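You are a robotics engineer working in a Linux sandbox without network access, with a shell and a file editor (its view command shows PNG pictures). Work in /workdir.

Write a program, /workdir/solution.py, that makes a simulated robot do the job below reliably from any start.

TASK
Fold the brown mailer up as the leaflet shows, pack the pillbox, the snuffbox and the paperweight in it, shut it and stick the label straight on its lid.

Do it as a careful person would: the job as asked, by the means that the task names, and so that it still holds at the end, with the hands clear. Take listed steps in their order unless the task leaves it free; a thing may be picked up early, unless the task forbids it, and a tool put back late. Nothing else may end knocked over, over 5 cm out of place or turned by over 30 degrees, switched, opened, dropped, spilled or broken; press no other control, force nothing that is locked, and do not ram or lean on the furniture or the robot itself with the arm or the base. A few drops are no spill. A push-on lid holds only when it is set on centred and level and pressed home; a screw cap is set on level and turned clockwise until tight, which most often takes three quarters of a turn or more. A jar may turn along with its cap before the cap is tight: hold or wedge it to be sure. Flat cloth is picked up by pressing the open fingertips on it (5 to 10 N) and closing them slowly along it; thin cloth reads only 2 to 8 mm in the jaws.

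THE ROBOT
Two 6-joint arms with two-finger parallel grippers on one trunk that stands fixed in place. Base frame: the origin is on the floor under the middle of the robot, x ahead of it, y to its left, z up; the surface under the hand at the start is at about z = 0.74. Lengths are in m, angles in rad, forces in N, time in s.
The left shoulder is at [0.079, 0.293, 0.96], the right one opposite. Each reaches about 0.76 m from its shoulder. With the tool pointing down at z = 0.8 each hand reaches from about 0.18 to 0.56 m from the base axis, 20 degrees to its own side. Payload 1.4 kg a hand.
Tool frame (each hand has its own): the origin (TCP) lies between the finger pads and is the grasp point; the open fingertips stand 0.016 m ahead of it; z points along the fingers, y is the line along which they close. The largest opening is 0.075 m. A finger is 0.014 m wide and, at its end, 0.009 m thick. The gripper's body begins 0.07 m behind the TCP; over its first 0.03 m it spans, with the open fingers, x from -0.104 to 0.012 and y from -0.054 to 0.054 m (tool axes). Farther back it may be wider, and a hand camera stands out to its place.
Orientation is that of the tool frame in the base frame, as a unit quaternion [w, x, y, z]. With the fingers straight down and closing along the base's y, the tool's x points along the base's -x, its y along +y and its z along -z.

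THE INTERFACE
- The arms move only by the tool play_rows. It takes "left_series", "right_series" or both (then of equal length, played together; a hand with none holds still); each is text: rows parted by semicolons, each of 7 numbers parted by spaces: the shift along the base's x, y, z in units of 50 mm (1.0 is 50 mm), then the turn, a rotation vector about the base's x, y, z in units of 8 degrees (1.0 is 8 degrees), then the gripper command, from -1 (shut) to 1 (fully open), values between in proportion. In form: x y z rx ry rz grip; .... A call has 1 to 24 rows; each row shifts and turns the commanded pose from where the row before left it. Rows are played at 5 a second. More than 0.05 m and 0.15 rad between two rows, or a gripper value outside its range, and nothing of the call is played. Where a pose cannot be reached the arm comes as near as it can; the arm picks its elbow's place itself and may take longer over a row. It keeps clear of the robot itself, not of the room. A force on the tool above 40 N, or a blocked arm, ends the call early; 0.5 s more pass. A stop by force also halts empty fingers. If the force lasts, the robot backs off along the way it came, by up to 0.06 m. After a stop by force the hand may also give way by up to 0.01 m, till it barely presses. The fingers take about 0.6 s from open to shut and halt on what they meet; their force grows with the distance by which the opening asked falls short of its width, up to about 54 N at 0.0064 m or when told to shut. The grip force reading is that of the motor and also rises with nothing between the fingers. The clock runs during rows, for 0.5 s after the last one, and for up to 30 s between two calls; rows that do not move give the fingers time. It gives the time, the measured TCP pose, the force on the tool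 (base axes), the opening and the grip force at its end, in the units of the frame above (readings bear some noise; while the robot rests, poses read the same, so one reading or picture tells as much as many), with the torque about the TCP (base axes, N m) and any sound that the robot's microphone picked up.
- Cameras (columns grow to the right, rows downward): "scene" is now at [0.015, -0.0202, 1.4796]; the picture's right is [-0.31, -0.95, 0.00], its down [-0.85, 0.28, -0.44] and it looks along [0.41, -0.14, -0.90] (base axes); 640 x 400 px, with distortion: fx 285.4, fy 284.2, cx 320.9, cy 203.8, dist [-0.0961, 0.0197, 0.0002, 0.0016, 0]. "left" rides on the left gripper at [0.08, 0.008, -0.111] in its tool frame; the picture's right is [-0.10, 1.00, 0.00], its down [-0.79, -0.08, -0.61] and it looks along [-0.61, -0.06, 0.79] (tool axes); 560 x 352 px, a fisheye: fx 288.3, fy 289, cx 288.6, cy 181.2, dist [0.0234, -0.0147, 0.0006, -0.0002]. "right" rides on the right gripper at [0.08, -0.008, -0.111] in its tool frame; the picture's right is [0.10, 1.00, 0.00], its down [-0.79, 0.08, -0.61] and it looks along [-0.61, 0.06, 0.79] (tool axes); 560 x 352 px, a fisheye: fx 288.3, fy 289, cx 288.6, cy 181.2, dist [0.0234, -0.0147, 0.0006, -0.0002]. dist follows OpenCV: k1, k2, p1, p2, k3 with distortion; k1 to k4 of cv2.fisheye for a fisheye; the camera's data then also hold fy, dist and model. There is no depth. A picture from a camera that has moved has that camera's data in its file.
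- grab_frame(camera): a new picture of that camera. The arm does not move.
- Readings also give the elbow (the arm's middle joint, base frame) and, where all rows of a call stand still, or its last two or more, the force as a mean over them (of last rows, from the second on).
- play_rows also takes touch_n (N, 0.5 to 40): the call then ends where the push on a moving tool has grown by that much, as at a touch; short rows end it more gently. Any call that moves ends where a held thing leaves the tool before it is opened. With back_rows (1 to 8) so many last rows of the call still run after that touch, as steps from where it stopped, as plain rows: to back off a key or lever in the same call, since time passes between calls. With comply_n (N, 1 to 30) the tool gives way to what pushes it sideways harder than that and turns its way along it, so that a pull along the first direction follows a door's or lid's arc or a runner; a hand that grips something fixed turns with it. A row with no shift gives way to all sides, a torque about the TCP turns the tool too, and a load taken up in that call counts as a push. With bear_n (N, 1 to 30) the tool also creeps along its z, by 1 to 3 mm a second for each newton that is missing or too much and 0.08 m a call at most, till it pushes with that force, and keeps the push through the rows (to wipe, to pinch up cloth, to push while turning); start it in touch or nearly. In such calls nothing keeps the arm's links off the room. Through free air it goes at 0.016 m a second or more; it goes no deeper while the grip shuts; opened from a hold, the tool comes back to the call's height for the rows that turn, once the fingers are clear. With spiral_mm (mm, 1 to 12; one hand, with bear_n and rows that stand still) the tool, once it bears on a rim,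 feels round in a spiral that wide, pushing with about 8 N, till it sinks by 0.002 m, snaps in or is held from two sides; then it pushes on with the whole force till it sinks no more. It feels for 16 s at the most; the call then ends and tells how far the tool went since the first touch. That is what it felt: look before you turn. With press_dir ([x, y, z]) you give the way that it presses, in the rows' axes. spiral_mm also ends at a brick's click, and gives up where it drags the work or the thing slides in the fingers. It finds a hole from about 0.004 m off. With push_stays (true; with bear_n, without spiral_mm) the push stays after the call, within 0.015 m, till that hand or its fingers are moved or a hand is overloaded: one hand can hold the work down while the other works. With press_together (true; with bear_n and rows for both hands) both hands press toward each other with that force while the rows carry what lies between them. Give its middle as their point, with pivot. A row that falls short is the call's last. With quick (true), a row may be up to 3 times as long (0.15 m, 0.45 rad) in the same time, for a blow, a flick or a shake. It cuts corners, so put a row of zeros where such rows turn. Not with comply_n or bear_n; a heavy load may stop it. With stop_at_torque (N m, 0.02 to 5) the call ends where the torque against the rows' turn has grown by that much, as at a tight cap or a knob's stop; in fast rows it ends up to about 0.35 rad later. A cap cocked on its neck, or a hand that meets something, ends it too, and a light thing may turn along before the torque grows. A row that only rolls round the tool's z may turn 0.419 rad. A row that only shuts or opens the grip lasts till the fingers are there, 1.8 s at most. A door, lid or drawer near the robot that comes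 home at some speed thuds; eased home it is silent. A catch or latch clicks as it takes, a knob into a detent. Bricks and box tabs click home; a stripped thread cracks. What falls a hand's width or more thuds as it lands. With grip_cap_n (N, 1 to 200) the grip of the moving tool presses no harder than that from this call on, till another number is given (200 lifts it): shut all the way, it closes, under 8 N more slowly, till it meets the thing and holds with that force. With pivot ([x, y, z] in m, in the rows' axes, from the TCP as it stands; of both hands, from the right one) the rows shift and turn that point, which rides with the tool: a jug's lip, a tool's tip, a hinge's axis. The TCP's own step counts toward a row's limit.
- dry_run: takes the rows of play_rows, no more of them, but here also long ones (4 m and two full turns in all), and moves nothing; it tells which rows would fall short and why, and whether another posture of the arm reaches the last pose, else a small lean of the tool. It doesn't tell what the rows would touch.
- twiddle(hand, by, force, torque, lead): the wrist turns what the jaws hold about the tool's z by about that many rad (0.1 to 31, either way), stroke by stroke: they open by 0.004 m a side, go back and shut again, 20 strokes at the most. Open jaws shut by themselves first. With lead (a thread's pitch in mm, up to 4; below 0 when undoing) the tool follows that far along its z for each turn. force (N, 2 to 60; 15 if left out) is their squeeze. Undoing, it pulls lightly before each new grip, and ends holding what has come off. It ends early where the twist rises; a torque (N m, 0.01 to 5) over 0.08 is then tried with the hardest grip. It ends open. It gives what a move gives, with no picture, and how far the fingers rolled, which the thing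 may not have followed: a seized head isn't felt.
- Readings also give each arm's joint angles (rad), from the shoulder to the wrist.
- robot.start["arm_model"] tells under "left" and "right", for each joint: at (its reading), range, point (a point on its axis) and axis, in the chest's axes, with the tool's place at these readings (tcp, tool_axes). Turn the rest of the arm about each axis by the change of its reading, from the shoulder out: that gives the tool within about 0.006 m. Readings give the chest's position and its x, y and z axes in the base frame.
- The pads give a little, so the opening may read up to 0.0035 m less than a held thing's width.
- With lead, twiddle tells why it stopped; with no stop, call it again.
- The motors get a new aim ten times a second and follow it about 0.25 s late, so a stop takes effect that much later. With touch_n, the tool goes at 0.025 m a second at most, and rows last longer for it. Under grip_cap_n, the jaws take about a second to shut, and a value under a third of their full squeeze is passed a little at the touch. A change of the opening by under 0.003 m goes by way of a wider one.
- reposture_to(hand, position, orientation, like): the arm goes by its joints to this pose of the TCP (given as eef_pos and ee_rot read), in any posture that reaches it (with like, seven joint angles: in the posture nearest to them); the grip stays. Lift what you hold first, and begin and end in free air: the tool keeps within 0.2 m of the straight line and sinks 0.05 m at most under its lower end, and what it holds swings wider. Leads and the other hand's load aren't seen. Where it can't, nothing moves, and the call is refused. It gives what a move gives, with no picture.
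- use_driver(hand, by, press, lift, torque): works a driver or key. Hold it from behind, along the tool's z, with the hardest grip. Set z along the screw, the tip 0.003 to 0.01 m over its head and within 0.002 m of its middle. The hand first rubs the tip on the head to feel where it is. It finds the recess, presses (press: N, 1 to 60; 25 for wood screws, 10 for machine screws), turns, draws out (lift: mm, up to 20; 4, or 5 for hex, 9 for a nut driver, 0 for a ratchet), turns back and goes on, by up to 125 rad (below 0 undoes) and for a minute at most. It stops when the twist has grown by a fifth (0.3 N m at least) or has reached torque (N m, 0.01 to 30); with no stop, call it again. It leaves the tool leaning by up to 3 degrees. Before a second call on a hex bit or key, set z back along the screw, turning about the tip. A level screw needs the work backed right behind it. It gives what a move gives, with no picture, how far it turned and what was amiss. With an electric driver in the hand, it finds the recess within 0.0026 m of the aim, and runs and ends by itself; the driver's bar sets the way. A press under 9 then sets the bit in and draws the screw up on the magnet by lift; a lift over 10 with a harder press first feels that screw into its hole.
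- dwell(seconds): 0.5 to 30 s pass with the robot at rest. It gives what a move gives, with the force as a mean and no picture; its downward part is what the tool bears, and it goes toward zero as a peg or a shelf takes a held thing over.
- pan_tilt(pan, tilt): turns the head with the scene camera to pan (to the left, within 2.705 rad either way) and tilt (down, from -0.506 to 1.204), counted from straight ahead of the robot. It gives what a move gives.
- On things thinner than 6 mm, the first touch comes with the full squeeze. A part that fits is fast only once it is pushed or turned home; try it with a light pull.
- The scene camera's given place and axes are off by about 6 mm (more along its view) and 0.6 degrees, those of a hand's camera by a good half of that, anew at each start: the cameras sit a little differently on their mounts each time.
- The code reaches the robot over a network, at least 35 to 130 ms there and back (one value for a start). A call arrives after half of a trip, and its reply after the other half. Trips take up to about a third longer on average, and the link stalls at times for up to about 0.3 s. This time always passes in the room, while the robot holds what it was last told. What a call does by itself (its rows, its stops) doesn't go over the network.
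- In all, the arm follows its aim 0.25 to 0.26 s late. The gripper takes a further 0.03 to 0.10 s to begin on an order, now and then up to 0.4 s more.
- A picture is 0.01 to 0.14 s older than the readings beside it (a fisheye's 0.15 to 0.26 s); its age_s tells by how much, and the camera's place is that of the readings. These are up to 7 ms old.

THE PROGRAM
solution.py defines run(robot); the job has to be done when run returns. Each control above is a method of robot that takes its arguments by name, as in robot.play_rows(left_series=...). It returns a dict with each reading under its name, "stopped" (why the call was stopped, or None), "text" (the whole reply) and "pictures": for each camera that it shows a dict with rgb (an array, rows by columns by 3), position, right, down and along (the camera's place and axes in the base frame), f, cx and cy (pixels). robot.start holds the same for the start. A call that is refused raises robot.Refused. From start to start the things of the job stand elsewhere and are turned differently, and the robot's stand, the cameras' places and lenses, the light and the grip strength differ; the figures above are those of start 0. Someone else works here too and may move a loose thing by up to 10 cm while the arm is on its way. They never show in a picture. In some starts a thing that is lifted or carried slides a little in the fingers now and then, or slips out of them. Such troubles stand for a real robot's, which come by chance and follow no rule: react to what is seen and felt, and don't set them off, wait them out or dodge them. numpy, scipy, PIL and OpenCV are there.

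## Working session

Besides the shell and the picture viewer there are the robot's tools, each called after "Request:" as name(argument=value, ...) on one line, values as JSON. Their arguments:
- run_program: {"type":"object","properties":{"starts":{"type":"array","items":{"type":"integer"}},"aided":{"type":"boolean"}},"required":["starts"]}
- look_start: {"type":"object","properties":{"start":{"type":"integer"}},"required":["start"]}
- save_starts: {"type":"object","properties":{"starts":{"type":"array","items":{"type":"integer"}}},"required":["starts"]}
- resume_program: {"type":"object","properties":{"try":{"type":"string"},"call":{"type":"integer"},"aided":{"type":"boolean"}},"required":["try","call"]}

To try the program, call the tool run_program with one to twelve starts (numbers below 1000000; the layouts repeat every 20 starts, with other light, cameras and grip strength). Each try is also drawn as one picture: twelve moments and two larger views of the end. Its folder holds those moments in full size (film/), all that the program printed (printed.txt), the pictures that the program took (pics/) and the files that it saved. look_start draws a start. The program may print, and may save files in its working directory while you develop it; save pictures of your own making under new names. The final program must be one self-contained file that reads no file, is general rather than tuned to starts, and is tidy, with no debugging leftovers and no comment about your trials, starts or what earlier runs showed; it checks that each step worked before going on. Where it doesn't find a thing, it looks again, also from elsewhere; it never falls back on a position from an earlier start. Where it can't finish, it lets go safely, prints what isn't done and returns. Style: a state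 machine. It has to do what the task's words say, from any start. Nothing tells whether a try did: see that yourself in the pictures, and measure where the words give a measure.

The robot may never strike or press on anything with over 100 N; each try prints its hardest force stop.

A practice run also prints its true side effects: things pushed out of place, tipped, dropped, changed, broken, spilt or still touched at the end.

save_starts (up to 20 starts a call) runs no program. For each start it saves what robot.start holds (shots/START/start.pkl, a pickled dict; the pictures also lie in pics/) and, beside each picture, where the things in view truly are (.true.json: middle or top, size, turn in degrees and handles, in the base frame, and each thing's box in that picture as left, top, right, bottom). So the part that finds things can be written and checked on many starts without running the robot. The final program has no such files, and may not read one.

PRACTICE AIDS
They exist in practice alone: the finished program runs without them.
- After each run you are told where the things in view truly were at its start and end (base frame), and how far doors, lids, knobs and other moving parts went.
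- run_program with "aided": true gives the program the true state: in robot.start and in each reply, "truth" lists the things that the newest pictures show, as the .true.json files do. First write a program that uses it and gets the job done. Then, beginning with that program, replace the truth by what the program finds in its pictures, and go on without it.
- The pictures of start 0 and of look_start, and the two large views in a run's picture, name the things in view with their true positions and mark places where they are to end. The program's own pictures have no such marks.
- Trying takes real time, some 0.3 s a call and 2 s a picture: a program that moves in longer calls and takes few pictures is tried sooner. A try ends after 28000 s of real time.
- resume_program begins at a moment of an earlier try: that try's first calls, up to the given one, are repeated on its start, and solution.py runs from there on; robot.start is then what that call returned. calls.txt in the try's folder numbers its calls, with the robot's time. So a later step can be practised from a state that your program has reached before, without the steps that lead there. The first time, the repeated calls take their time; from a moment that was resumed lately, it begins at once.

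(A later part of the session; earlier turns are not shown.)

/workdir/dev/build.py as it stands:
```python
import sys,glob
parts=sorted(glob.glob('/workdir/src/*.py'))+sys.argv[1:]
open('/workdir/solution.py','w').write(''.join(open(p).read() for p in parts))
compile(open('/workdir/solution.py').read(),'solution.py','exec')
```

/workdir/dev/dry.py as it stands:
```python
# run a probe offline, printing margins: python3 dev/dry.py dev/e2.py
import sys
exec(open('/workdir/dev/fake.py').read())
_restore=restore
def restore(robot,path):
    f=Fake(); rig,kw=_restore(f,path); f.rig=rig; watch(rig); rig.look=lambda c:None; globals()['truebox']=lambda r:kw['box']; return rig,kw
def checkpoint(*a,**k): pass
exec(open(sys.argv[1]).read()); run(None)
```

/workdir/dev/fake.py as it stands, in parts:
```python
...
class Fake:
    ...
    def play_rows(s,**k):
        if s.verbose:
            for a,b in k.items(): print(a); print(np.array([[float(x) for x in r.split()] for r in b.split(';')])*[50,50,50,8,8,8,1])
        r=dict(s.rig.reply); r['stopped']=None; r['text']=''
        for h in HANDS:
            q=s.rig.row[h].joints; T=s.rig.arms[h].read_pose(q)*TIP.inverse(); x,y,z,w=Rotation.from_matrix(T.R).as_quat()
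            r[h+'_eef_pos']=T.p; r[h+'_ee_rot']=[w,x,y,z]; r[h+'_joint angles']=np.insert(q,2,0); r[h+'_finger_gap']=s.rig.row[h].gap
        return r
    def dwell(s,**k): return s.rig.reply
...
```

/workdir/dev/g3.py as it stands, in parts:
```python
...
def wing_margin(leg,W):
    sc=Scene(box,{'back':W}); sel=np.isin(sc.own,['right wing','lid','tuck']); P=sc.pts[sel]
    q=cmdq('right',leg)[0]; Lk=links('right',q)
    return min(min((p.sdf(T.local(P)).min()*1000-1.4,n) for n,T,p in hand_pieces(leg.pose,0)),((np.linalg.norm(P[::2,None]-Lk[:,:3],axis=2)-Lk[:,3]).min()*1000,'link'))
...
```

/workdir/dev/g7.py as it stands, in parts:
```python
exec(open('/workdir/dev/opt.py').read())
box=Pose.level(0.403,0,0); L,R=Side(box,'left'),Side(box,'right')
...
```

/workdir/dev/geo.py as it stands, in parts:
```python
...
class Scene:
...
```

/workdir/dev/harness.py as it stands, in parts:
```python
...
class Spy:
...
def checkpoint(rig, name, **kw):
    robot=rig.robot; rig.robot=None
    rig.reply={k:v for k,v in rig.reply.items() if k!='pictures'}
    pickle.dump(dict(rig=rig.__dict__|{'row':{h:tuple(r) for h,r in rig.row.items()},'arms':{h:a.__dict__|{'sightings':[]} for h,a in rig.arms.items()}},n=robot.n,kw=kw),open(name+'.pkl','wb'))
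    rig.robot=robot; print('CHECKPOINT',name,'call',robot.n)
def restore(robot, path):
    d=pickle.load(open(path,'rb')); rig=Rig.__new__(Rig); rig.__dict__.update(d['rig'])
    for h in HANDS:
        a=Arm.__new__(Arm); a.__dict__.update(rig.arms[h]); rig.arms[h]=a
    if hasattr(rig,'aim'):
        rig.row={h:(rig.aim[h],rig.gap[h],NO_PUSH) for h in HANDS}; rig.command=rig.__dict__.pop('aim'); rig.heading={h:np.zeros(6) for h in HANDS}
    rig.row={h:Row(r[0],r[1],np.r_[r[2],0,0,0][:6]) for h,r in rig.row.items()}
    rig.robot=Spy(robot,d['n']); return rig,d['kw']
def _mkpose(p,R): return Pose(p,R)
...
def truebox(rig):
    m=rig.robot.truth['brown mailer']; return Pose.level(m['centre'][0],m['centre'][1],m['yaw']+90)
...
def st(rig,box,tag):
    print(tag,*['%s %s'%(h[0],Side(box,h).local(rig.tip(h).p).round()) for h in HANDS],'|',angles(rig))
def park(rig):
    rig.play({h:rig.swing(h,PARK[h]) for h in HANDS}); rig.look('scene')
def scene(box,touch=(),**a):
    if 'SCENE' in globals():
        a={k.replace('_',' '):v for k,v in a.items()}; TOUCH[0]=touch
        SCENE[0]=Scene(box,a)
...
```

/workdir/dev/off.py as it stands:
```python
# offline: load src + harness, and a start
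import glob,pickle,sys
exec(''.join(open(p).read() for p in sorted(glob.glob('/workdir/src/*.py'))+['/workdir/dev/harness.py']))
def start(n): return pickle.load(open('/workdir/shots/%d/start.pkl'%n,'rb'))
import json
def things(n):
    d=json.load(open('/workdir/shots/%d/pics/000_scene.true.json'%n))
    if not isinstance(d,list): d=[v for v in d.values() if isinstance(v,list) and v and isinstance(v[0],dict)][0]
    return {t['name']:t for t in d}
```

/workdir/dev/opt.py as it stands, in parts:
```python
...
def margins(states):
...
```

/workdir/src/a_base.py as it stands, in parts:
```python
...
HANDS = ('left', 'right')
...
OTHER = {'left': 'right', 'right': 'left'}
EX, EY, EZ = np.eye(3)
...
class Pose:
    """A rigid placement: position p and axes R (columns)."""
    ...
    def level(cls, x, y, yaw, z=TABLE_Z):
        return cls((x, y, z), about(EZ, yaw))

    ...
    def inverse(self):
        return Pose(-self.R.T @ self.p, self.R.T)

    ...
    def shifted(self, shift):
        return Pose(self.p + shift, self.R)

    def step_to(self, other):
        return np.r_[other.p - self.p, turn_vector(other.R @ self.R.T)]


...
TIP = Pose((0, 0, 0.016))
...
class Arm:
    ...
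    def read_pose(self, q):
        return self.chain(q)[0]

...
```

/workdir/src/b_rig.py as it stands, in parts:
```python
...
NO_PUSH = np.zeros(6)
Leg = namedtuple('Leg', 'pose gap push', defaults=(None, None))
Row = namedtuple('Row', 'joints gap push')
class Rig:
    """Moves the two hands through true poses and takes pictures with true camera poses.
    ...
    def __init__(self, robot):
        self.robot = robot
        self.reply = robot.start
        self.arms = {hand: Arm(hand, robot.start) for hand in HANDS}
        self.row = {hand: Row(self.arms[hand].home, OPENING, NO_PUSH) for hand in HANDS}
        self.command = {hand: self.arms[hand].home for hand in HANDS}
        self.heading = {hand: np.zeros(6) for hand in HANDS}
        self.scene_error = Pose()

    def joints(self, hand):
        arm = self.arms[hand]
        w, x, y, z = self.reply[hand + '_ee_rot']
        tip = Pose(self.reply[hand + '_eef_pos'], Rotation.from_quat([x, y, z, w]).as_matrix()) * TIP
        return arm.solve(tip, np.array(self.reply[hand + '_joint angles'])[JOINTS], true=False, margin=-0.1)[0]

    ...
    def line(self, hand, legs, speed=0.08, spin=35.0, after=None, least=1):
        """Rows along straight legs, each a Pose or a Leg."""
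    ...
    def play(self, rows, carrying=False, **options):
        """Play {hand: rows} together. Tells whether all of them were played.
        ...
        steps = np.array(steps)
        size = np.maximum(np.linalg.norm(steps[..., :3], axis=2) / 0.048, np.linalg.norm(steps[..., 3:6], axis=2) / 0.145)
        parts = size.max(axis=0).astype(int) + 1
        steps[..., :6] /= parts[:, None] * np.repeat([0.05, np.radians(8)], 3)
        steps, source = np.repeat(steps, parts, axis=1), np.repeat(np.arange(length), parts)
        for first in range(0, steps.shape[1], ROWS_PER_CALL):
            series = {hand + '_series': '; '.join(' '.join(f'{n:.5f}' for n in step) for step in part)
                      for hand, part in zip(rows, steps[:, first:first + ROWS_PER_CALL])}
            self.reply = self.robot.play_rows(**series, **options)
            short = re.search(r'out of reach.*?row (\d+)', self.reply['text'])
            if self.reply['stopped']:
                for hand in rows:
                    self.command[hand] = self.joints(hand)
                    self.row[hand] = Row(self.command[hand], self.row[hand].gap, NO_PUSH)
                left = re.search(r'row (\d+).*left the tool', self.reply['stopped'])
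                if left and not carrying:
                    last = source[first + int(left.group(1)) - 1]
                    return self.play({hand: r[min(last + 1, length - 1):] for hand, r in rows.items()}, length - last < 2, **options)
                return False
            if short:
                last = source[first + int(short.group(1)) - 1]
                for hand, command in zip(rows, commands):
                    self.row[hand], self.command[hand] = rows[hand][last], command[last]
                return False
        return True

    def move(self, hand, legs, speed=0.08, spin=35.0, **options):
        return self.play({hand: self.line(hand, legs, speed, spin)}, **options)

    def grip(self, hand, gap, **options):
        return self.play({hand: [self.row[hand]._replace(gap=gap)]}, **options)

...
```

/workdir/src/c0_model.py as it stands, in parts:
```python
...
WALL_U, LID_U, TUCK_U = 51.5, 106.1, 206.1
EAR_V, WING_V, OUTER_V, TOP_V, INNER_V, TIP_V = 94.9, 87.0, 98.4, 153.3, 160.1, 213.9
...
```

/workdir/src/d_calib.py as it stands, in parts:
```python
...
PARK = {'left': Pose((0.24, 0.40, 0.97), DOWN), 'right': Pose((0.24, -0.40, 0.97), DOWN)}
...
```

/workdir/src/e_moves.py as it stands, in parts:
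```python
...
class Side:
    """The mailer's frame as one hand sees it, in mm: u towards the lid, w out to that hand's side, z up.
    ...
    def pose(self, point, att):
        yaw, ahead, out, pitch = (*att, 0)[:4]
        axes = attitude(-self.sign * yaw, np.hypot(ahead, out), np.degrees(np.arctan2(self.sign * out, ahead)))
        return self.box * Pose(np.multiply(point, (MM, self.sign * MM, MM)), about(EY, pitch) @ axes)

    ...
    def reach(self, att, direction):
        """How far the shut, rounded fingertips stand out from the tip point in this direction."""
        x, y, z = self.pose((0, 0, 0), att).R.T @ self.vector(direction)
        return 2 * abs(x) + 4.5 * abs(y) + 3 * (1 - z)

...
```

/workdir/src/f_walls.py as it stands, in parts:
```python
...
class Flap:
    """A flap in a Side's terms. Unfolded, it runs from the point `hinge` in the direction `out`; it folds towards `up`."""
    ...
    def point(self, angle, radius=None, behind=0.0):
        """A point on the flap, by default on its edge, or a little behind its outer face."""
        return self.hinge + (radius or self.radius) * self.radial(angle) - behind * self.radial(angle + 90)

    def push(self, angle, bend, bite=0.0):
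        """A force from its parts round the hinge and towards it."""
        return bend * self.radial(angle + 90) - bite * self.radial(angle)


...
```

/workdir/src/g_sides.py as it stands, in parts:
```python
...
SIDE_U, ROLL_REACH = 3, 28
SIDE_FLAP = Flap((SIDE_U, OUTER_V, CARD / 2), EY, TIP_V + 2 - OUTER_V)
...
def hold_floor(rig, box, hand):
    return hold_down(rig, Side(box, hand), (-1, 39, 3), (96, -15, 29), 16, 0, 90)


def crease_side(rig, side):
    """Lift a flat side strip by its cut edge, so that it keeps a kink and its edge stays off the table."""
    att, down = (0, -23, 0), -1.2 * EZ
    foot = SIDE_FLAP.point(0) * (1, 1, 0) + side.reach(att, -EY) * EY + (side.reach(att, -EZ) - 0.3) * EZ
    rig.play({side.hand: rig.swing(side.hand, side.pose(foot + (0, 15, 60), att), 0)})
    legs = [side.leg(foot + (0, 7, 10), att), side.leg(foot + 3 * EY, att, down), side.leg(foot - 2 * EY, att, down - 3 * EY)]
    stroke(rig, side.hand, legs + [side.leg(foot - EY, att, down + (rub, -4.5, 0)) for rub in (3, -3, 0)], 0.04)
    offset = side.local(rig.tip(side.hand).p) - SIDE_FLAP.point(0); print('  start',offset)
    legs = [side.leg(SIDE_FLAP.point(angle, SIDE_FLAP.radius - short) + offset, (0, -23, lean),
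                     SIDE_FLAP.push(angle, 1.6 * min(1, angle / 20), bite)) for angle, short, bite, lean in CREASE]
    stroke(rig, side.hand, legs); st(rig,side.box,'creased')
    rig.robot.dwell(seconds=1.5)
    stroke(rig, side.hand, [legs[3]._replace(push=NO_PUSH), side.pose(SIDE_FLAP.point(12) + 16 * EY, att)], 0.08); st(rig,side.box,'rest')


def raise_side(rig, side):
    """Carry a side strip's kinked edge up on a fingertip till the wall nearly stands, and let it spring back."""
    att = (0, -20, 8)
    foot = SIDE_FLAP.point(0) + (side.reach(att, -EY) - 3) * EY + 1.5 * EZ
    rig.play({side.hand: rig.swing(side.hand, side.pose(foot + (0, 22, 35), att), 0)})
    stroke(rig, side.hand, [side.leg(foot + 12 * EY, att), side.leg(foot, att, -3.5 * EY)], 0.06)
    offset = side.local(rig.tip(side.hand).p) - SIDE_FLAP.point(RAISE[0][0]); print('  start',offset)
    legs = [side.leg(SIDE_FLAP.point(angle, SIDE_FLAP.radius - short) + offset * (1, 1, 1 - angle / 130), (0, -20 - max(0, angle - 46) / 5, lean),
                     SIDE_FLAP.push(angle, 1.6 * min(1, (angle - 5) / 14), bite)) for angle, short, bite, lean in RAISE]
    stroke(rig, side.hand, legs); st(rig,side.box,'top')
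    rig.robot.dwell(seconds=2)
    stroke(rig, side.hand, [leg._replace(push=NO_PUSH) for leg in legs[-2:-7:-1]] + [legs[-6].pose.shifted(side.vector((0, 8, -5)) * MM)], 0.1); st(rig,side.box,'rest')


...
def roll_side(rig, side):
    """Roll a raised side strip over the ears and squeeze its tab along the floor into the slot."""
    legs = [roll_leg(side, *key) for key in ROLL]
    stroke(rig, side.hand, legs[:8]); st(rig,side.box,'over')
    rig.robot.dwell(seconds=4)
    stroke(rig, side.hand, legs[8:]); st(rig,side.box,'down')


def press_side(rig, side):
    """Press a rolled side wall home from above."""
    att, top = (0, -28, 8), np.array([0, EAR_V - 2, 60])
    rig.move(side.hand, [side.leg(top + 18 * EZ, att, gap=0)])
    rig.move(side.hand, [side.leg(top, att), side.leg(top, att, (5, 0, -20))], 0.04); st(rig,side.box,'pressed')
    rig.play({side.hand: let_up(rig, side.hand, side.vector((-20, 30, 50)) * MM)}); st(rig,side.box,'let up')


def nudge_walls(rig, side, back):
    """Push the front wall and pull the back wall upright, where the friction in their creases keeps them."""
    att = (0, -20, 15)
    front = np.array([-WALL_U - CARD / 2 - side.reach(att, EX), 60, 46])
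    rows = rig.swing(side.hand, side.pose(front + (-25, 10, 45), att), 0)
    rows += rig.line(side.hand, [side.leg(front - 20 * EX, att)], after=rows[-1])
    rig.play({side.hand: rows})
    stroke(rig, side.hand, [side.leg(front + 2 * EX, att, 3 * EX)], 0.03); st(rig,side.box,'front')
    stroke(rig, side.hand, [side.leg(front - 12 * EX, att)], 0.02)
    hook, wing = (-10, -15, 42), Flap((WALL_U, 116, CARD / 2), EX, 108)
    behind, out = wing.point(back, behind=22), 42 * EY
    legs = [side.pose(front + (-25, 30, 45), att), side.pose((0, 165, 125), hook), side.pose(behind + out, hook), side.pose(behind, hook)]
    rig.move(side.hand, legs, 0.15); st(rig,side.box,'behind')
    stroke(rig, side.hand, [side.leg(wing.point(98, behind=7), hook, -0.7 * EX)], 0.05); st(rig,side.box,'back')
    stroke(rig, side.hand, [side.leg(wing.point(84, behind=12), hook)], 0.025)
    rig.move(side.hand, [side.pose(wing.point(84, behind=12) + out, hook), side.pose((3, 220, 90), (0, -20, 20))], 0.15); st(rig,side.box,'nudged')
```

```bash
cd /workdir; cat > dev/t2.py <<'E'
exec(open('/workdir/dev/off.py').read())
class R: start=None; Refused=None
for p in sys.argv[1:]:
    rig,kw=restore(R,p)
    for h in HANDS:
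        a=rig.arms[h]; print(p,h,a.read_pose(rig.joints(h)).step_to(a.read_pose(rig.command[h]))*1000, (rig.command[h]-rig.joints(h))*1000)
print(rig.reply['text'])
E
python3 dev/t2.py runs/064_start16/p11.pkl runs/066_start16/p10right.pkl runs/066_start16/p10left.pkl; ls runs/066_start16/film
```

```text
runs/064_start16/p11.pkl left [-1.2 -0.6  2.5 -1.6 -6.6 -1.6] [-2.7 -9.9 -1.9  6.5 -4.2 -4.3]
runs/064_start16/p11.pkl right [ 1.4 -1.3  3.7 -4.5  5.1 -2.3] [  1.9   9.9 -22.7  15.3   6.2   4.3]
runs/066_start16/p10right.pkl left [  8.8  -2.6   8.8  37.4 -22.5  -9.3] [ 43.8 -10.4 -29.6   2.7  23.4  34.7]
runs/066_start16/p10right.pkl right [  2.8  -3.    2.4 -13.8 -15.1   5.2] [-0.6 -4.3 -9.1 -5.9  6.2 -5.7]
runs/066_start16/p10left.pkl left [  9.6  -4.1   7.8  28.4 -23.  -13.2] [ 45.3  -6.9 -28.9   1.9  15.2  32.1]
runs/066_start16/p10left.pkl right [  1.9  -4.7   2.7 -28.9  -8.3  -2.4] [ 2.4 -4.7 -9.5 -5.9 22.4  5.4]
clock: 574.2
left_eef_pos: [0.2354, 0.4082, 0.9823]
left_ee_rot: [-0.002, 0.003, 1.0, -0.019]
left_wrist_force: [0.4, 0.2, 0.2]
left_torque: [-0.01, -0.01, 0.01]
left_finger_gap: 0.0598
left_grip_force: 0.0
left_joint angles: [-0.478, -0.086, 0.0, 1.899, 1.349, 1.539, -0.483]
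left_elbow: [0.0567, 0.3007, 1.2211]
right_eef_pos: [0.2369, -0.3942, 0.9874]
right_ee_rot: [-0.007, 0.025, 0.999, 0.03]
right_wrist_force: [-0.8, 0.2, -0.8]
right_torque: [-0.04, -0.03, 0.0]
right_finger_gap: 0.0
right_grip_force: 42.9
right_joint angles: [-0.445, -0.084, 0.0, 1.881, 1.382, 1.522, -0.394]
right_elbow: [0.0584, -0.3012, 1.2214]
left joints allow a turn about the tool's z of: [1.571, -2.793]
right joints allow a turn about the tool's z of: [2.618, -1.745]
chest position: [0.0001, -0.0001, 0.96]
chest axes: [[1.0, 0.0, 0.0], [0.0, 1.0, 0.0], [0.0, 0.0, 1.0]]
head pan, tilt: [-0.072, 1.094]
00_475s.png
01_500s.png
02_500s.png
03_506s.png
04_506s.png
05_535s.png
06_535s.png
07_564s.png
08_564s.png
09_574s.png
10_574s.png
11_574s.png
```

```bash
cd /workdir; cat > dev/e3.py <<'E'
def run(robot):
    np.set_printoptions(precision=4)
    def show(r): print(r['left_eef_pos'],r['left_ee_rot'],r['left_wrist_force'],r['right_eef_pos'],r['right_wrist_force'])
    print(robot.start['stopped']); show(robot.start)
    r=robot.dwell(seconds=2); show(r)
    r=robot.dry_run(left_series='0 0 0 0 0 0 -1'); print(r.keys(), r['text'])
    r=robot.dry_run(left_series='0 0 20 0 0 0 -1'); print(r['text'])
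    r=robot.play_rows(left_series='0 0 0.5 0 0 0 -1;0 0 0.5 0 0 0 -1;0 0 0 0 0 0 -1'); show(r)
E
python3 dev/build.py dev/harness.py dev/e3.py
```

```text
(no output)
```

Request:
resume_program(try="066_start16", call=204, aided=true)

```text
start 16: the program ran to its end; ended at 492 s after 4 calls; force stops 0; side effects: parcel box right side is still touched; parcel box right inner is still touched; picture: runs/067_start16/film.png
truly, at the start (base frame, m): brown mailer middle [0.369, -0.034, 0.741], turned -101.0 degrees; pillbox middle [0.295, 0.306, 0.751], turned -124.0 degrees; brown mailer inside top [0.373, -0.035, 0.743], turned -101.0 degrees; snuffbox middle [0.502, 0.289, 0.751], turned -43.0 degrees; paperweight middle [0.364, 0.264, 0.751], turned -109.0 degrees; label middle [0.346, -0.382, 0.815], turned -68.0 degrees; label feeder middle [0.388, -0.365, 0.777], turned -68.0 degrees; brown mailer left front ear middle [0.316, 0.096, 0.741], turned to -0.0 degrees (shut 90.0, open 0.0); brown mailer left inner wall middle [0.406, 0.149, 0.741], turned to -0.0 degrees (shut 90.0, open 0.0); brown mailer left wall top middle [0.4, 0.12, 0.741], turned to -0.0 degrees (shut 90.0, open 0.0); brown mailer left outer wall middle [0.394, 0.09, 0.741], turned to -0.0 degrees (shut 90.0, open 0.0); brown mailer front wall middle [0.292, -0.018, 0.741], turned to 0.0 degrees (shut 90.0, open 0.0); brown mailer left back ear middle [0.469, 0.066, 0.741], turned to 0.0 degrees (shut 90.0, open 0.0); brown mailer right inner wall middle [0.333, -0.217, 0.741], turned to 0.0 degrees (shut 90.0, open 0.0); brown mailer back wall middle [0.447, -0.049, 0.741], turned to -0.0 degrees (shut 90.0, open 0.0); brown mailer right wall top middle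 [0.339, -0.188, 0.741], turned to -0.0 degrees (shut 90.0, open 0.0)
truly, at the end (base frame, m): brown mailer middle [0.401, -0.002, 0.741], turned -91.0 degrees; pillbox middle [0.295, 0.306, 0.751], turned -124.0 degrees; brown mailer inside top [0.405, -0.002, 0.743], turned -91.0 degrees; snuffbox middle [0.502, 0.289, 0.751], turned -43.0 degrees; paperweight middle [0.364, 0.264, 0.751], turned -109.0 degrees; label middle [0.345, -0.383, 0.815], turned -68.0 degrees; brown mailer right wall top middle [0.4, -0.097, 0.796], turned to 97.9 degrees (shut 90.0, open 0.0); brown mailer right inner wall middle [0.4, -0.084, 0.771], turned to 60.5 degrees (shut 90.0, open 0.0); brown mailer right outer wall middle [0.4, -0.101, 0.769], turned to 89.2 degrees (shut 90.0, open 0.0); brown mailer right front ear middle [0.369, -0.097, 0.769], turned to 89.7 degrees (shut 90.0, open 0.0); brown mailer right back ear middle [0.43, -0.097, 0.768], turned to 89.4 degrees (shut 90.0, open 0.0); brown mailer left front ear middle [0.371, 0.092, 0.769], turned to 93.0 degrees (shut 90.0, open 0.0); brown mailer left back ear middle [0.432, 0.093, 0.768], turned to 88.1 degrees (shut 90.0, open 0.0); brown mailer front wall middle [0.348, -0.001, 0.769], turned to 86.3 degrees (shut 90.0, open 0.0); brown mailer right lid wing middle [0.452, -0.109, 0.847], turned to 1.5 degrees (shut 90.0, open 0.0); brown mailer back wall middle [0.453, -0.002, 0.769], turned to 88.2 degrees (shut 90.0, open 0.0)
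truly, parts that move: brown mailer left front ear turns from 90 (shut) to 0 (open) degrees: -0 at the start, -0 to 93.1 on the way, 93 at the end; brown mailer left inner wall turns from 90 (shut) to 0 (open) degrees: -0 at the start, -0 to -0 on the way, -0 at the end; brown mailer left wall top turns from 90 (shut) to 0 (open) degrees: -0 at the start, -0 to 9.7 on the way, 9.7 at the end; brown mailer left outer wall turns from 90 (shut) to 0 (open) degrees: -0 at the start, -0 to 0.1 on the way, 0.1 at the end; brown mailer front wall turns from 90 (shut) to 0 (open) degrees: 0 at the start, 0 to 86.3 on the way, 86.3 at the end; brown mailer left back ear turns from 90 (shut) to 0 (open) degrees: 0 at the start, 0 to 88.2 on the way, 88.1 at the end; brown mailer right inner wall turns from 90 (shut) to 0 (open) degrees: 0 at the start, 0 to 60.5 on the way, 60.5 at the end; brown mailer back wall turns from 90 (shut) to 0 (open) degrees: -0 at the start, -0 to 88.6 on the way, 88.2 at the end
stopped in row 3 (right hand): the held thing left the tool; the commanded pose is now the measured one
[0.395, 0.0391, 0.7659] [0.295, 0.723, 0.62, -0.076] [0.5, 0.1, -0.2] [0.3949, -0.092, 0.7849] [0.2, 0.0, 1.2]
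[0.392, 0.0407, 0.7643] [0.288, 0.724, 0.622, -0.078] [-0.3, 0.6, 1.0] [0.3953, -0.0919, 0.785] [-0.6, -0.7, 1.5]
dict_keys(['stopped', 'text', 'every row is in reach', 'truth', 'pictures']) every row is in reach
left hand would fall short: row 1 (row 1: joint 4 at its end (1 is at the shoulder); short by 0.611 m and 0.0 rad; no clear posture reaches the last pose from here)
[0.3852, 0.0452, 0.8069] [0.274, 0.725, 0.627, -0.082] [-0.8, 0.5, -0.1] [0.3953, -0.0918, 0.785] [-0.9, -1.2, 1.3]
```

```bash
cd /workdir
cat > dev/e3.py <<'E'
def run(robot):
    rig,kw=restore(robot,'/workdir/runs/066_start16/p10right.pkl')
    def resid(t):
        for h in HANDS:
            a=rig.arms[h]; print(t,h,a.read_pose(rig.joints(h)).step_to(a.read_pose(rig.row[h].joints))*1000)
    def tour():
        for d in ((0.04,0.03,0.03),(0,0,0),(-0.02,-0.04,-0.04),(0,0,0)):
            rig.play({h:rig.line(h,[PARK[h].shifted(np.array(d))],0.15) for h in HANDS}); resid(d)
    resid('before')
    for h in HANDS:
        q=rig.row[h].joints; T=rig.arms[h].read_pose(q)*TIP.inverse(); x,y,z,w=Rotation.from_matrix(T.R).as_quat()
        rig.reply=rig.robot.reposture_to(hand=h,position=list(T.p),orientation=[w,x,y,z],like=list(np.insert(q,2,0))); rig.command[h]=q
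        print(rig.reply['clock'],[l for l in rig.reply['text'].split('\n') if not l.startswith(('left','right','chest','head'))])
    resid('after'); tour()
E
python3 dev/build.py dev/harness.py dev/e3.py
```

```text
(no output)
```

Request:
resume_program(try="066_start16", call=217, aided=true)

```text
start 16: the program ran to its end; ended at 513 s after 6 calls; force stops 0; side effects: none; picture: runs/068_start16/film.png
truly, at the start (base frame, m): brown mailer middle [0.369, -0.034, 0.741], turned -101.0 degrees; pillbox middle [0.295, 0.306, 0.751], turned -124.0 degrees; brown mailer inside top [0.373, -0.035, 0.743], turned -101.0 degrees; snuffbox middle [0.502, 0.289, 0.751], turned -43.0 degrees; paperweight middle [0.364, 0.264, 0.751], turned -109.0 degrees; label middle [0.346, -0.382, 0.815], turned -68.0 degrees; label feeder middle [0.388, -0.365, 0.777], turned -68.0 degrees; brown mailer left front ear middle [0.316, 0.096, 0.741], turned to -0.0 degrees (shut 90.0, open 0.0); brown mailer left inner wall middle [0.406, 0.149, 0.741], turned to -0.0 degrees (shut 90.0, open 0.0); brown mailer left wall top middle [0.4, 0.12, 0.741], turned to -0.0 degrees (shut 90.0, open 0.0); brown mailer left outer wall middle [0.394, 0.09, 0.741], turned to -0.0 degrees (shut 90.0, open 0.0); brown mailer front wall middle [0.292, -0.018, 0.741], turned to 0.0 degrees (shut 90.0, open 0.0); brown mailer left back ear middle [0.469, 0.066, 0.741], turned to 0.0 degrees (shut 90.0, open 0.0); brown mailer right inner wall middle [0.333, -0.217, 0.741], turned to 0.0 degrees (shut 90.0, open 0.0); brown mailer back wall middle [0.447, -0.049, 0.741], turned to -0.0 degrees (shut 90.0, open 0.0); brown mailer right wall top middle [0.339, -0.188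, 0.741], turned to -0.0 degrees (shut 90.0, open 0.0)
truly, at the end (base frame, m): brown mailer middle [0.4, -0.004, 0.741], turned -92.0 degrees; pillbox middle [0.295, 0.306, 0.751], turned -124.0 degrees; brown mailer inside top [0.404, -0.004, 0.743], turned -92.0 degrees; snuffbox middle [0.502, 0.289, 0.751], turned -43.0 degrees; paperweight middle [0.364, 0.264, 0.751], turned -109.0 degrees; label middle [0.345, -0.383, 0.815], turned -68.0 degrees; label feeder middle [0.387, -0.365, 0.777], turned -68.0 degrees; brown mailer left inner wall middle [0.407, 0.182, 0.747], turned to -1.3 degrees (shut 90.0, open 0.0); brown mailer right wall top middle [0.395, -0.135, 0.788], turned to 56.2 degrees (shut 90.0, open 0.0); brown mailer right lid wing middle [0.45, -0.113, 0.847], turned to 1.4 degrees (shut 90.0, open 0.0); brown mailer right inner wall middle [0.396, -0.108, 0.796], turned to 61.2 degrees (shut 90.0, open 0.0); brown mailer left wall top middle [0.406, 0.153, 0.742], turned to 9.6 degrees (shut 90.0, open 0.0); brown mailer right outer wall middle [0.396, -0.119, 0.763], turned to 52.1 degrees (shut 90.0, open 0.0); brown mailer right front ear middle [0.365, -0.099, 0.769], turned to 86.6 degrees (shut 90.0, open 0.0); brown mailer left lid wing middle [0.458, 0.101, 0.847], turned to 0.0 degrees (shut 90.0, open 0.0); brown mailer left front ear middle [0.372, 0.091, 0.769], turned to 92.8 degrees (shut 90.0, open 0.0)
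truly, parts that move: brown mailer left front ear turns from 90 (shut) to 0 (open) degrees: -0 at the start, -0 to 93.1 on the way, 92.8 at the end; brown mailer left inner wall turns from 90 (shut) to 0 (open) degrees: -0 at the start, -1.3 to -0 on the way, -1.3 at the end; brown mailer left wall top turns from 90 (shut) to 0 (open) degrees: -0 at the start, -0 to 9.7 on the way, 9.6 at the end; brown mailer left outer wall turns from 90 (shut) to 0 (open) degrees: -0 at the start, -0 to 0.5 on the way, 0.2 at the end; brown mailer front wall turns from 90 (shut) to 0 (open) degrees: 0 at the start, 0 to 86.3 on the way, 85 at the end; brown mailer left back ear turns from 90 (shut) to 0 (open) degrees: 0 at the start, 0 to 88.2 on the way, 87.9 at the end; brown mailer right inner wall turns from 90 (shut) to 0 (open) degrees: 0 at the start, 0 to 114.6 on the way, 61.2 at the end; brown mailer back wall turns from 90 (shut) to 0 (open) degrees: -0 at the start, -0 to 88.6 on the way, 87.8 at the end
before left [  9.9  -3.9   6.7  31.1 -21.2 -17.3]
before right [  3.1  -3.1   0.5 -16.6  -9.2   5.4]
507.5 ['clock: 507.5']
508.3 ['clock: 508.3']
after left [ 1.1  1.1  1.7  9.1 -6.9 -1.5]
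after right [ 1.4 -0.6  0.1  1.5 -5.4 -0.6]
(0.04, 0.03, 0.03) left [ 0.5  0.1  1.5  4.4 -1.7 -1.5]
(0.04, 0.03, 0.03) right [ 0.3 -0.9 -0.  -0.4  1.7 -0.5]
(0, 0, 0) left [-0.9 -0.9 -0.5 -0.8  3.2  0.4]
(0, 0, 0) right [-0.2  0.1 -0.2 -2.4  0.6  1.5]
(-0.02, -0.04, -0.04) left [-0.5 -0.  -0.5  0.3  0.3 -1.6]
(-0.02, -0.04, -0.04) right [ 0.1 -0.4  1.   0.5  2.3  3.6]
(0, 0, 0) left [ 0.3  0.3 -0.1  1.2 -4.8  0.5]
(0, 0, 0) right [ 0.  -1.7  0.6 -0.4 -1.5  3.5]
```

```bash
cd /workdir
python3 - <<'E'
s=open('src/b_rig.py').read()
old=s[s.index("            self.reply = self.robot.play_rows(**series, **options)"):s.index("            if short:")]
new='''            self.reply = self.robot.play_rows(**series, **options)
            self.clicks += 'click' in self.reply['text']
            short = re.search(r'out of reach.*?row (\\d+)', self.reply['text'])
            if self.reply['stopped']:
                left = re.search(r'row (\\d+).*left the tool', self.reply['stopped'])
                idle = {hand: [self.row[hand]] for hand in HANDS if self.row[hand].push.any()}
                for hand in HANDS:
                    self.settle(hand)
                if left and not carrying:
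                    last = source[first + int(left.group(1)) - 1]
                    return self.play(idle | {hand: r[min(last + 1, length - 1):] for hand, r in rows.items()}, length - last < 2, **options)
                return False
'''
s=s.replace(old,new)
s=s.replace('''    def move(self, hand,''','''    def settle(self, hand):
        """After a stop, command the pose that the hand has, so that the command is known again."""
        q = self.command[hand] = self.joints(hand)
        self.row[hand] = Row(q, self.row[hand].gap, NO_PUSH)
        try:
            self.reply = self.robot.reposture_to(hand=hand, position=self.reply[hand + '_eef_pos'], orientation=self.reply[hand + '_ee_rot'],
                                                 like=self.reply[hand + '_joint angles'])
        except self.robot.Refused as e:
            print('refused',e)

    def move(self, hand,''')
s=s.replace("        self.scene_error = Pose()\n","        self.scene_error = Pose()\n        self.clicks = 0\n")
open('src/b_rig.py','w').write(s)
s=open('dev/harness.py').read()
s=s.replace("    rig.robot=Spy(robot,d['n']); return","    rig.clicks=0; rig.robot=Spy(robot,d['n']); return")
open('dev/harness.py','w').write(s)
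s=open('src/g_sides.py').read()
i=s.index('def press_side'); j=s.index('def nudge_walls')
s=s[:i]+'''def lock_side(rig, side):
    """Squeeze a rolled wall, and rock the hand so that the inner finger drives the tab down. Tells whether it clicked."""
    def leg(lean, down=0.0, twist=0.0, gap=0, z=26):
        leg = side.leg((SIDE_U, EAR_V + 0.5, z), (0, -35, lean), (0.2 * down, 0, -down), gap)
        return leg._replace(push=leg.push + np.r_[0, 0, 0, side.box.R @ EX * side.sign * twist])

    clicks, other = rig.clicks, Side(side.box, OTHER[side.hand])
    rig.move(side.hand, [leg(0)])
    rig.grip(side.hand, 0); st(rig,side.box,'hard')
    if rig.row[other.hand].push.any():
        leave_floor(rig, other)
    for lean, twist in ((-3, 1.0), (-7, 1.6), (-12, 1.6), (-17, 1.6)):
        if rig.clicks == clicks:
            rig.move(side.hand, [leg(lean, 10, twist)]); st(rig,side.box,'rock')
    locked = rig.clicks > clicks
    gap = 22 if locked else 70
    rig.grip(side.hand, 0.016); st(rig,side.box,'open')
    rig.move(side.hand, [leg(0, gap=gap, z=30)])
    rig.move(side.hand, [side.leg((SIDE_U - 25, EAR_V, 100), (0, -33, 0))], 0.1); st(rig,side.box,'out')
    return locked


'''+s[j:]
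s=s.replace('''def crease_side''','''def leave_floor(rig, side):
    legs = [Leg(None, push=NO_PUSH), side.pose((-1, 55, 35), (96, -15, 32)), side.pose((-10, 95, 100), (96, -15, 36)), side.pose((-20, 190, 150), (70, -10, 25))]
    rig.move(side.hand, legs, 0.15)


def crease_side''')
s=s.replace('''    foot = SIDE_FLAP.point(0) + (side.reach(att, -EY) - 3) * EY + 1.5 * EZ
''','''    foot = SIDE_FLAP.point(0) + (side.reach(att, -EY) - 3) * EY + 5 * EZ
''').replace("side.leg(foot + 12 * EY, att), side.leg(foot, att, -3.5 * EY)], 0.06)","side.leg(foot + (0, 12, 3), att), side.leg(foot, att, -3.5 * EY)], 0.06)")
open('src/g_sides.py','w').write(s)
E
cat > dev/e2.py <<'E'
def run(robot):
    rig,kw=restore(robot,'/workdir/runs/062_start16/p8.pkl'); box=goal=kw['box']
    state={'back':88,'front':85,'right back ear':88,'left back ear':88,'right front ear':92,'left front ear':92}
    for hand in ('right','left'):
        scene(box,**state); side=Side(box,hand)
        if hand=='left':
            hold_floor(rig,box,'right'); crease_side(rig,side); raise_side(rig,side)
        roll_side(rig,side)
        state.update({hand+' outer':90,hand+' top':90,hand+' inner':90}); scene(box,(hand+' outer',hand+' top',hand+' inner'),**state)
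        print(lock_side(rig,side))
        park(rig); box=truebox(rig); checkpoint(rig,'p10'+hand,box=box)
E
python3 dev/dry.py dev/e2.py 2>&1| grep -E 'leave|lock|block|table|Err|Fail' | uniq | head -20; python3 dev/build.py dev/harness.py dev/e2.py
```

```text
move<lock_side   r.card -3(tip/right front ear@0/1)
grip<lock_side   r.card -3(tip/right front ear@0/1)
move<leave_flo   l.card 1(body/front@0/15) other 9(body@4/15)
move<lock_side   r.card -3(tip/right front ear@0/3)
move<lock_side   r.card -4(tip/right back ear@0/1)
move<lock_side   r.card -4(finger/right front ear@0/1)
move<lock_side   r.card -5(finger/right front ear@0/1)
grip<lock_side   r.card -2(finger/right top@0/1)
move<lock_side   r.card 8(body/lid@0/3)
move<lock_side   
move<lock_side   l.card -3(tip/left front ear@0/1)
grip<lock_side   l.card -3(tip/left front ear@0/1)
move<leave_flo   r.card 1(body/front@0/15) other 13(links@4/15)
move<lock_side   l.card -3(tip/left front ear@0/3)
move<lock_side   l.card -4(tip/left back ear@0/1)
move<lock_side   l.card -4(finger/left front ear@0/1)
move<lock_side   l.card -5(finger/left front ear@0/1)
grip<lock_side   l.card -2(finger/left top@0/1)
move<lock_side   l.card 8(body/lid@0/3)
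move<lock_side   
```

Request:
resume_program(try="062_start16", call=201, aided=true)

```text
start 16: the program ran to its end; ended at 564 s after 40 calls; force stops 0; side effects: none; picture: runs/069_start16/film.png
truly, at the start (base frame, m): brown mailer middle [0.369, -0.034, 0.741], turned -101.0 degrees; pillbox middle [0.295, 0.306, 0.751], turned -124.0 degrees; brown mailer inside top [0.373, -0.035, 0.743], turned -101.0 degrees; snuffbox middle [0.502, 0.289, 0.751], turned -43.0 degrees; paperweight middle [0.364, 0.264, 0.751], turned -109.0 degrees; label middle [0.346, -0.382, 0.815], turned -68.0 degrees; label feeder middle [0.388, -0.365, 0.777], turned -68.0 degrees; brown mailer left front ear middle [0.316, 0.096, 0.741], turned to -0.0 degrees (shut 90.0, open 0.0); brown mailer left inner wall middle [0.406, 0.149, 0.741], turned to -0.0 degrees (shut 90.0, open 0.0); brown mailer left wall top middle [0.4, 0.12, 0.741], turned to -0.0 degrees (shut 90.0, open 0.0); brown mailer left outer wall middle [0.394, 0.09, 0.741], turned to -0.0 degrees (shut 90.0, open 0.0); brown mailer front wall middle [0.292, -0.018, 0.741], turned to 0.0 degrees (shut 90.0, open 0.0); brown mailer left back ear middle [0.469, 0.066, 0.741], turned to 0.0 degrees (shut 90.0, open 0.0); brown mailer right inner wall middle [0.333, -0.217, 0.741], turned to 0.0 degrees (shut 90.0, open 0.0); brown mailer back wall middle [0.447, -0.049, 0.741], turned to -0.0 degrees (shut 90.0, open 0.0); brown mailer right wall top middle [0.339, -0.188, 0.741], turned to -0.0 degrees (shut 90.0, open 0.0)
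truly, at the end (base frame, m): brown mailer middle [0.406, -0.003, 0.741], turned -92.0 degrees; pillbox middle [0.295, 0.306, 0.751], turned -124.0 degrees; brown mailer inside top [0.41, -0.003, 0.743], turned -92.0 degrees; snuffbox middle [0.502, 0.289, 0.751], turned -43.0 degrees; paperweight middle [0.364, 0.264, 0.751], turned -109.0 degrees; label middle [0.345, -0.383, 0.815], turned -68.0 degrees; label feeder middle [0.387, -0.365, 0.777], turned -68.0 degrees; brown mailer right lid wing middle [0.455, -0.112, 0.847], turned to 1.3 degrees (shut 90.0, open 0.0); brown mailer right wall top middle [0.403, -0.098, 0.797], turned to 84.4 degrees (shut 90.0, open 0.0); brown mailer left lid wing middle [0.462, 0.102, 0.847], turned to 0.0 degrees (shut 90.0, open 0.0); brown mailer left wall top middle [0.409, 0.092, 0.797], turned to 83.2 degrees (shut 90.0, open 0.0); brown mailer left front ear middle [0.378, 0.093, 0.769], turned to 89.4 degrees (shut 90.0, open 0.0); brown mailer right outer wall middle [0.403, -0.102, 0.769], turned to 89.5 degrees (shut 90.0, open 0.0); brown mailer right inner wall middle [0.403, -0.094, 0.77], turned to 94.8 degrees (shut 90.0, open 0.0); brown mailer left outer wall middle [0.409, 0.095, 0.769], turned to 89.5 degrees (shut 90.0, open 0.0); brown mailer left inner wall middle [0.409, 0.088, 0.771], turned to 96.0 degrees (shut 90.0, open 0.0)
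truly, parts that move: brown mailer left front ear turns from 90 (shut) to 0 (open) degrees: -0 at the start, -0 to 93.1 on the way, 89.4 at the end; brown mailer left inner wall turns from 90 (shut) to 0 (open) degrees: -0 at the start, -1.3 to 109.2 on the way, 96 at the end; brown mailer left wall top turns from 90 (shut) to 0 (open) degrees: -0 at the start, -0 to 98.4 on the way, 83.2 at the end; brown mailer left outer wall turns from 90 (shut) to 0 (open) degrees: -0 at the start, -0 to 90.5 on the way, 89.5 at the end; brown mailer front wall turns from 90 (shut) to 0 (open) degrees: 0 at the start, 0 to 86.5 on the way, 86 at the end; brown mailer left back ear turns from 90 (shut) to 0 (open) degrees: 0 at the start, 0 to 90.1 on the way, 89.4 at the end; brown mailer right inner wall turns from 90 (shut) to 0 (open) degrees: 0 at the start, 0 to 109.3 on the way, 94.8 at the end; brown mailer back wall turns from 90 (shut) to 0 (open) degrees: -0 at the start, -0 to 88.6 on the way, 88 at the end
 | box [399  -2 741] 0 t0
hard l [-5. 44.  0.] r [ 7. 92. 32.] | B=88 F=86 LBe=88 LFe=93 RBe=93 RFe=92 Ri=82 Rlidw=1 Ro=90 Rt=81 | box [399  -2 741] 0 t0
rock l [-20. 190. 150.] r [ 8. 92. 31.] | B=88 F=85 Li=-1 lid=2 RBe=90 RFe=90 Ri=107 Rlidw=1 Ro=90 Rt=72 | box [403   4 741] 0 t0
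rock l [-20. 190. 150.] r [ 9. 93. 31.] | B=88 F=85 Li=-1 lid=2 RBe=90 RFe=90 Ri=101 Rlidw=1 Ro=90 Rt=79 | box [405   5 741] -1 t0
   [call 210] None ['heard: click']
rock l [-20. 190. 150.] r [ 9. 92. 31.] | B=88 F=85 Li=-1 lid=2 RBe=90 RFe=90 Ri=100 Rlidw=1 Ro=90 Rt=80 | box [407   6 741] -2 t0
open l [-20. 190. 150.] r [-11. 116.  14.] | B=88 F=85 Li=-1 lid=2 RBe=90 RFe=90 Ri=95 Rlidw=1 Ro=90 Rt=84 | box [399 -17 743] -5 t1
out l [-20. 190. 150.] r [-25.  94.  97.] | B=88 F=85 lid=2 RBe=89 RFe=89 Ri=94 Rlidw=1 Ro=89 Rt=84 | box [402  -9 741] -4 t0
True
CHECKPOINT p10right call 215
  start [-0.7  6.8 -0.6]
creased l [  3. 189.  60.] r [-5. 39.  1.] | B=88 F=85 Li=13 Lo=8 Lt=46 RBe=89 RFe=89 Ri=94 Ro=89 Rt=84 | box [403  -8 741] -4 t0
rest l [  4. 230.  25.] r [-4. 40.  1.] | B=88 F=85 Li=1 Lt=22 RBe=89 RFe=89 Ri=94 Ro=89 Rt=84 | box [403  -8 741] -4 t0
  start [ 0.9  1.3 -8. ]
top l [  3.  80. 104.] r [-4. 40.  1.] | B=88 F=85 Li=6 Lt=35 RBe=89 RFe=89 Ri=94 Ro=89 Rt=84 | box [403  -8 741] -4 t0
rest l [  5. 192.  66.] r [-3. 41.  1.] | B=88 F=85 Li=1 Lo=43 Lt=22 RBe=89 RFe=89 Ri=94 Ro=89 Rt=84 | box [403  -8 741] -4 t0
over l [ 7. 84. 38.] r [-5. 39.  1.] | LBe=90 LFe=92 Li=27 Lo=90 Lt=97 RBe=89 RFe=89 Ri=94 Ro=89 Rt=84 | box [403  -8 741] -4 t0
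down l [ 8. 90. 34.] r [-3. 41.  1.] | LBe=89 LFe=90 Li=59 Lo=90 Lt=98 RBe=89 RFe=89 Ri=94 Ro=89 Rt=84 | box [404  -8 741] -4 t0
hard l [ 9. 94. 33.] r [-4. 40.  1.] | LBe=90 LFe=90 Li=86 Lo=90 Lt=79 RBe=89 RFe=89 Ri=94 Ro=89 Rt=84 | box [404  -8 741] -4 t0
rock l [ 9. 94. 32.] r [-22. 191. 148.] | B=88 F=86 LBe=90 LFe=90 Li=107 Lo=90 Lt=73 lid=2 Rlidw=1 | box [405 -13 741] -4 t0
rock l [ 9. 96. 32.] r [-22. 191. 148.] | B=88 F=86 LBe=90 LFe=90 Li=101 Lo=90 Lt=79 lid=2 Rlidw=1 | box [405 -13 741] -4 t0
   [call 236] None ['heard: click']
rock l [ 9. 95. 31.] r [-22. 191. 148.] | B=88 F=86 LBe=90 LFe=90 Li=99 Lo=90 Lt=80 lid=2 Rlidw=1 | box [407 -14 741] -3 t0
open l [-13. 115.  10.] r [-22. 191. 148.] | B=88 F=86 LBe=90 LFe=90 Li=97 Lo=90 Lt=83 lid=2 Rlidw=1 | box [403   5 742] 0 t0
out l [-23.  96.  99.] r [-21. 191. 148.] | F=86 LBe=89 LFe=89 Li=96 Lo=89 Lt=83 lid=2 Rlidw=1 | box [406  -3 741] -2 t0
True
CHECKPOINT p10left call 241
```

```bash
cd /workdir
cat > dev/g8.py <<'E'
exec(open('/workdir/dev/opt.py').read())
box=Pose.level(0.403,0,0); L,R=Side(box,'left'),Side(box,'right')
base={'back':88,'front':87}
for h in HANDS: base.update({h+' back ear':90,h+' front ear':90,h+' outer':90,h+' top':90,h+' inner':90})
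def sc(**k): return Scene(box,{**base,**{a.replace('_',' '):b for a,b in k.items()}})
hold=L.leg((-36,96,58),(15,-8,32),-14*EZ,0)
print('hold',show(margins([(sc(),{'left':(hold,('left top','left outer','left inner','left front ear'))})]),25))
HT=('left top','left outer','left inner','left front ear')
wing=Flap((WALL_U+4,WING_V,112),EY,35,-EX,EZ)
for a,b,att in ((0,13,(-10,-10,45)),(45,8,(-10,-25,42)),(90,7,(-10,-35,35)),(130,7,(-10,-42,20)),(170,7,(-10,-45,8))):
    leg=R.leg(wing.point(a,35,b),att,wing.push(a,1.8),0)
    print('wing',a,show(margins([(sc(right_wing=a),{'right':(leg,('right wing',)),'left':(hold,HT)})]),20))
for w,out,yaw in ((45,0,90),(45,20,90),(45,40,90),(45,20,-90),(45,40,-90)):
  for b in (0,20,45,70,90,105,120):
    tuck=Flap((WALL_U+4,w,156),EZ,14,-EX)
    leg=R.leg(tuck.point(b),(yaw,0,out,-b),(0,0,0),3)
    print('tuck',w,out,yaw,b,show(margins([(sc(right_wing=98,left_wing=98,tuck=b),{'right':(leg,('tuck',)),'left':(hold,HT)})]),12).replace('r.card 2(finger/tuck@0)',''))
E
python3 dev/g8.py
```

```text
hold l.card 8(tip/front@0)
wing 0 r.card 4(finger/right wing@0) l.card 8(tip/front@0)
wing 45 r.card 6(finger/right wing@0) l.card 8(tip/front@0)
wing 90 l.card 8(tip/front@0) r.card 12(finger/right wing@0)
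wing 130 l.card 8(tip/front@0) r.card 10(finger/right wing@0)
wing 170 r.card 6(tip/lid@0) l.card 8(tip/front@0)
tuck 45 0 90 0 r.reach -17(j4@0) r.card 0(finger/tuck@0) l.card 8(tip/front@0)
tuck 45 0 90 20 r.card 1(finger/tuck@0) l.card 8(tip/front@0)
tuck 45 0 90 45 l.card -1(body/tuck@0) r.card 1(finger/tuck@0)
tuck 45 0 90 70 r.card 1(finger/tuck@0) l.card 5(body/tuck@0) real 26(body@0)
tuck 45 0 90 90 r.reach -6(j4@0)  l.card 8(tip/front@0) r.block 12(link@0) real 25(body@0)
tuck 45 0 90 105 r.reach -169(j4@0) r.block -3(link@0)  l.card 8(tip/front@0)
tuck 45 0 90 120 r.reach -481(j3@0) r.block -84(link@0) r.card -2(motor/front@0) l.card 8(tip/front@0)
tuck 45 20 90 0 r.card 0(finger/tuck@0) l.card 8(tip/front@0) r.reach 19(c4@0)
tuck 45 20 90 20 r.card 1(finger/tuck@0) l.card 8(tip/front@0)
tuck 45 20 90 45 l.card -1(body/tuck@0) r.card 1(finger/tuck@0)
tuck 45 20 90 70 r.card 1(finger/tuck@0) l.card 5(body/tuck@0)
tuck 45 20 90 90 r.reach -57(j4@0) r.block 0(link@0)  l.card 8(tip/front@0)
tuck 45 20 90 105 r.reach -283(j4@0) r.block -34(link@0)  l.card 8(tip/front@0)
tuck 45 20 90 120 r.reach -378(j4@0) r.block -131(link@0) r.card -11(body/front@0) l.card 8(tip/front@0)
tuck 45 40 90 0 r.card 0(finger/tuck@0) l.card 8(tip/front@0)
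tuck 45 40 90 20 r.card 1(finger/tuck@0) l.card 8(tip/front@0)
tuck 45 40 90 45 l.card -1(body/tuck@0) r.card 1(finger/tuck@0)
tuck 45 40 90 70 r.card 1(finger/tuck@0) l.card 5(body/tuck@0)
tuck 45 40 90 90 r.reach -110(j4@0) r.card 0(finger/right wing@0) r.block 1(link@0) l.card 8(tip/front@0)
tuck 45 40 90 105 r.reach -341(j3@0) r.block -48(body@0) r.card -6(finger/right wing@0) l.card 8(tip/front@0)
tuck 45 40 90 120 r.reach -573(j1@0) r.block -180(cam@0) r.card -15(body/front@0) l.card 8(tip/front@0)
tuck 45 20 -90 0 r.card 0(finger/tuck@0) r.reach 5(c6@0) l.card 8(tip/front@0)
tuck 45 20 -90 20 r.card 1(finger/tuck@0) r.reach 5(c6@0) l.card 8(tip/front@0)
tuck 45 20 -90 45 l.card -1(body/tuck@0) r.card 1(finger/tuck@0) r.reach 8(c6@0)
tuck 45 20 -90 70 r.card 1(finger/tuck@0) l.card 5(body/tuck@0) r.reach 17(c6@0)
tuck 45 20 -90 90 r.reach -116(j4@0) r.card 1(finger/right wing@0) r.block 4(link@0) l.card 8(tip/front@0)
tuck 45 20 -90 105 r.reach -349(j3@0) r.block -61(cam@0) r.card -8(finger/right wing@0) l.card 8(tip/front@0)
tuck 45 20 -90 120 r.reach -345(j1@0) r.block -123(body@0) r.card -10(finger/right wing@0) l.card 8(tip/front@0)
tuck 45 40 -90 0 r.card 1(finger/tuck@0) r.reach 9(c6@0) l.card 8(tip/front@0)
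tuck 45 40 -90 20 r.card 1(finger/tuck@0) l.card 8(tip/front@0) r.reach 9(c6@0)
tuck 45 40 -90 45 l.card -1(body/tuck@0) r.card 1(finger/tuck@0) r.reach 13(c6@0)
tuck 45 40 -90 70  l.card 5(body/tuck@0)
tuck 45 40 -90 90 r.reach -79(j4@0) r.card -1(finger/right wing@0) l.card 8(tip/front@0)
tuck 45 40 -90 105 r.reach -239(j4@0) r.block -9(link@0) r.card -9(finger/right wing@0) l.card 8(tip/front@0)
tuck 45 40 -90 120 r.reach -387(j3@0) r.block -67(cam@0) r.card -10(finger/right wing@0) l.card 8(tip/front@0)
```

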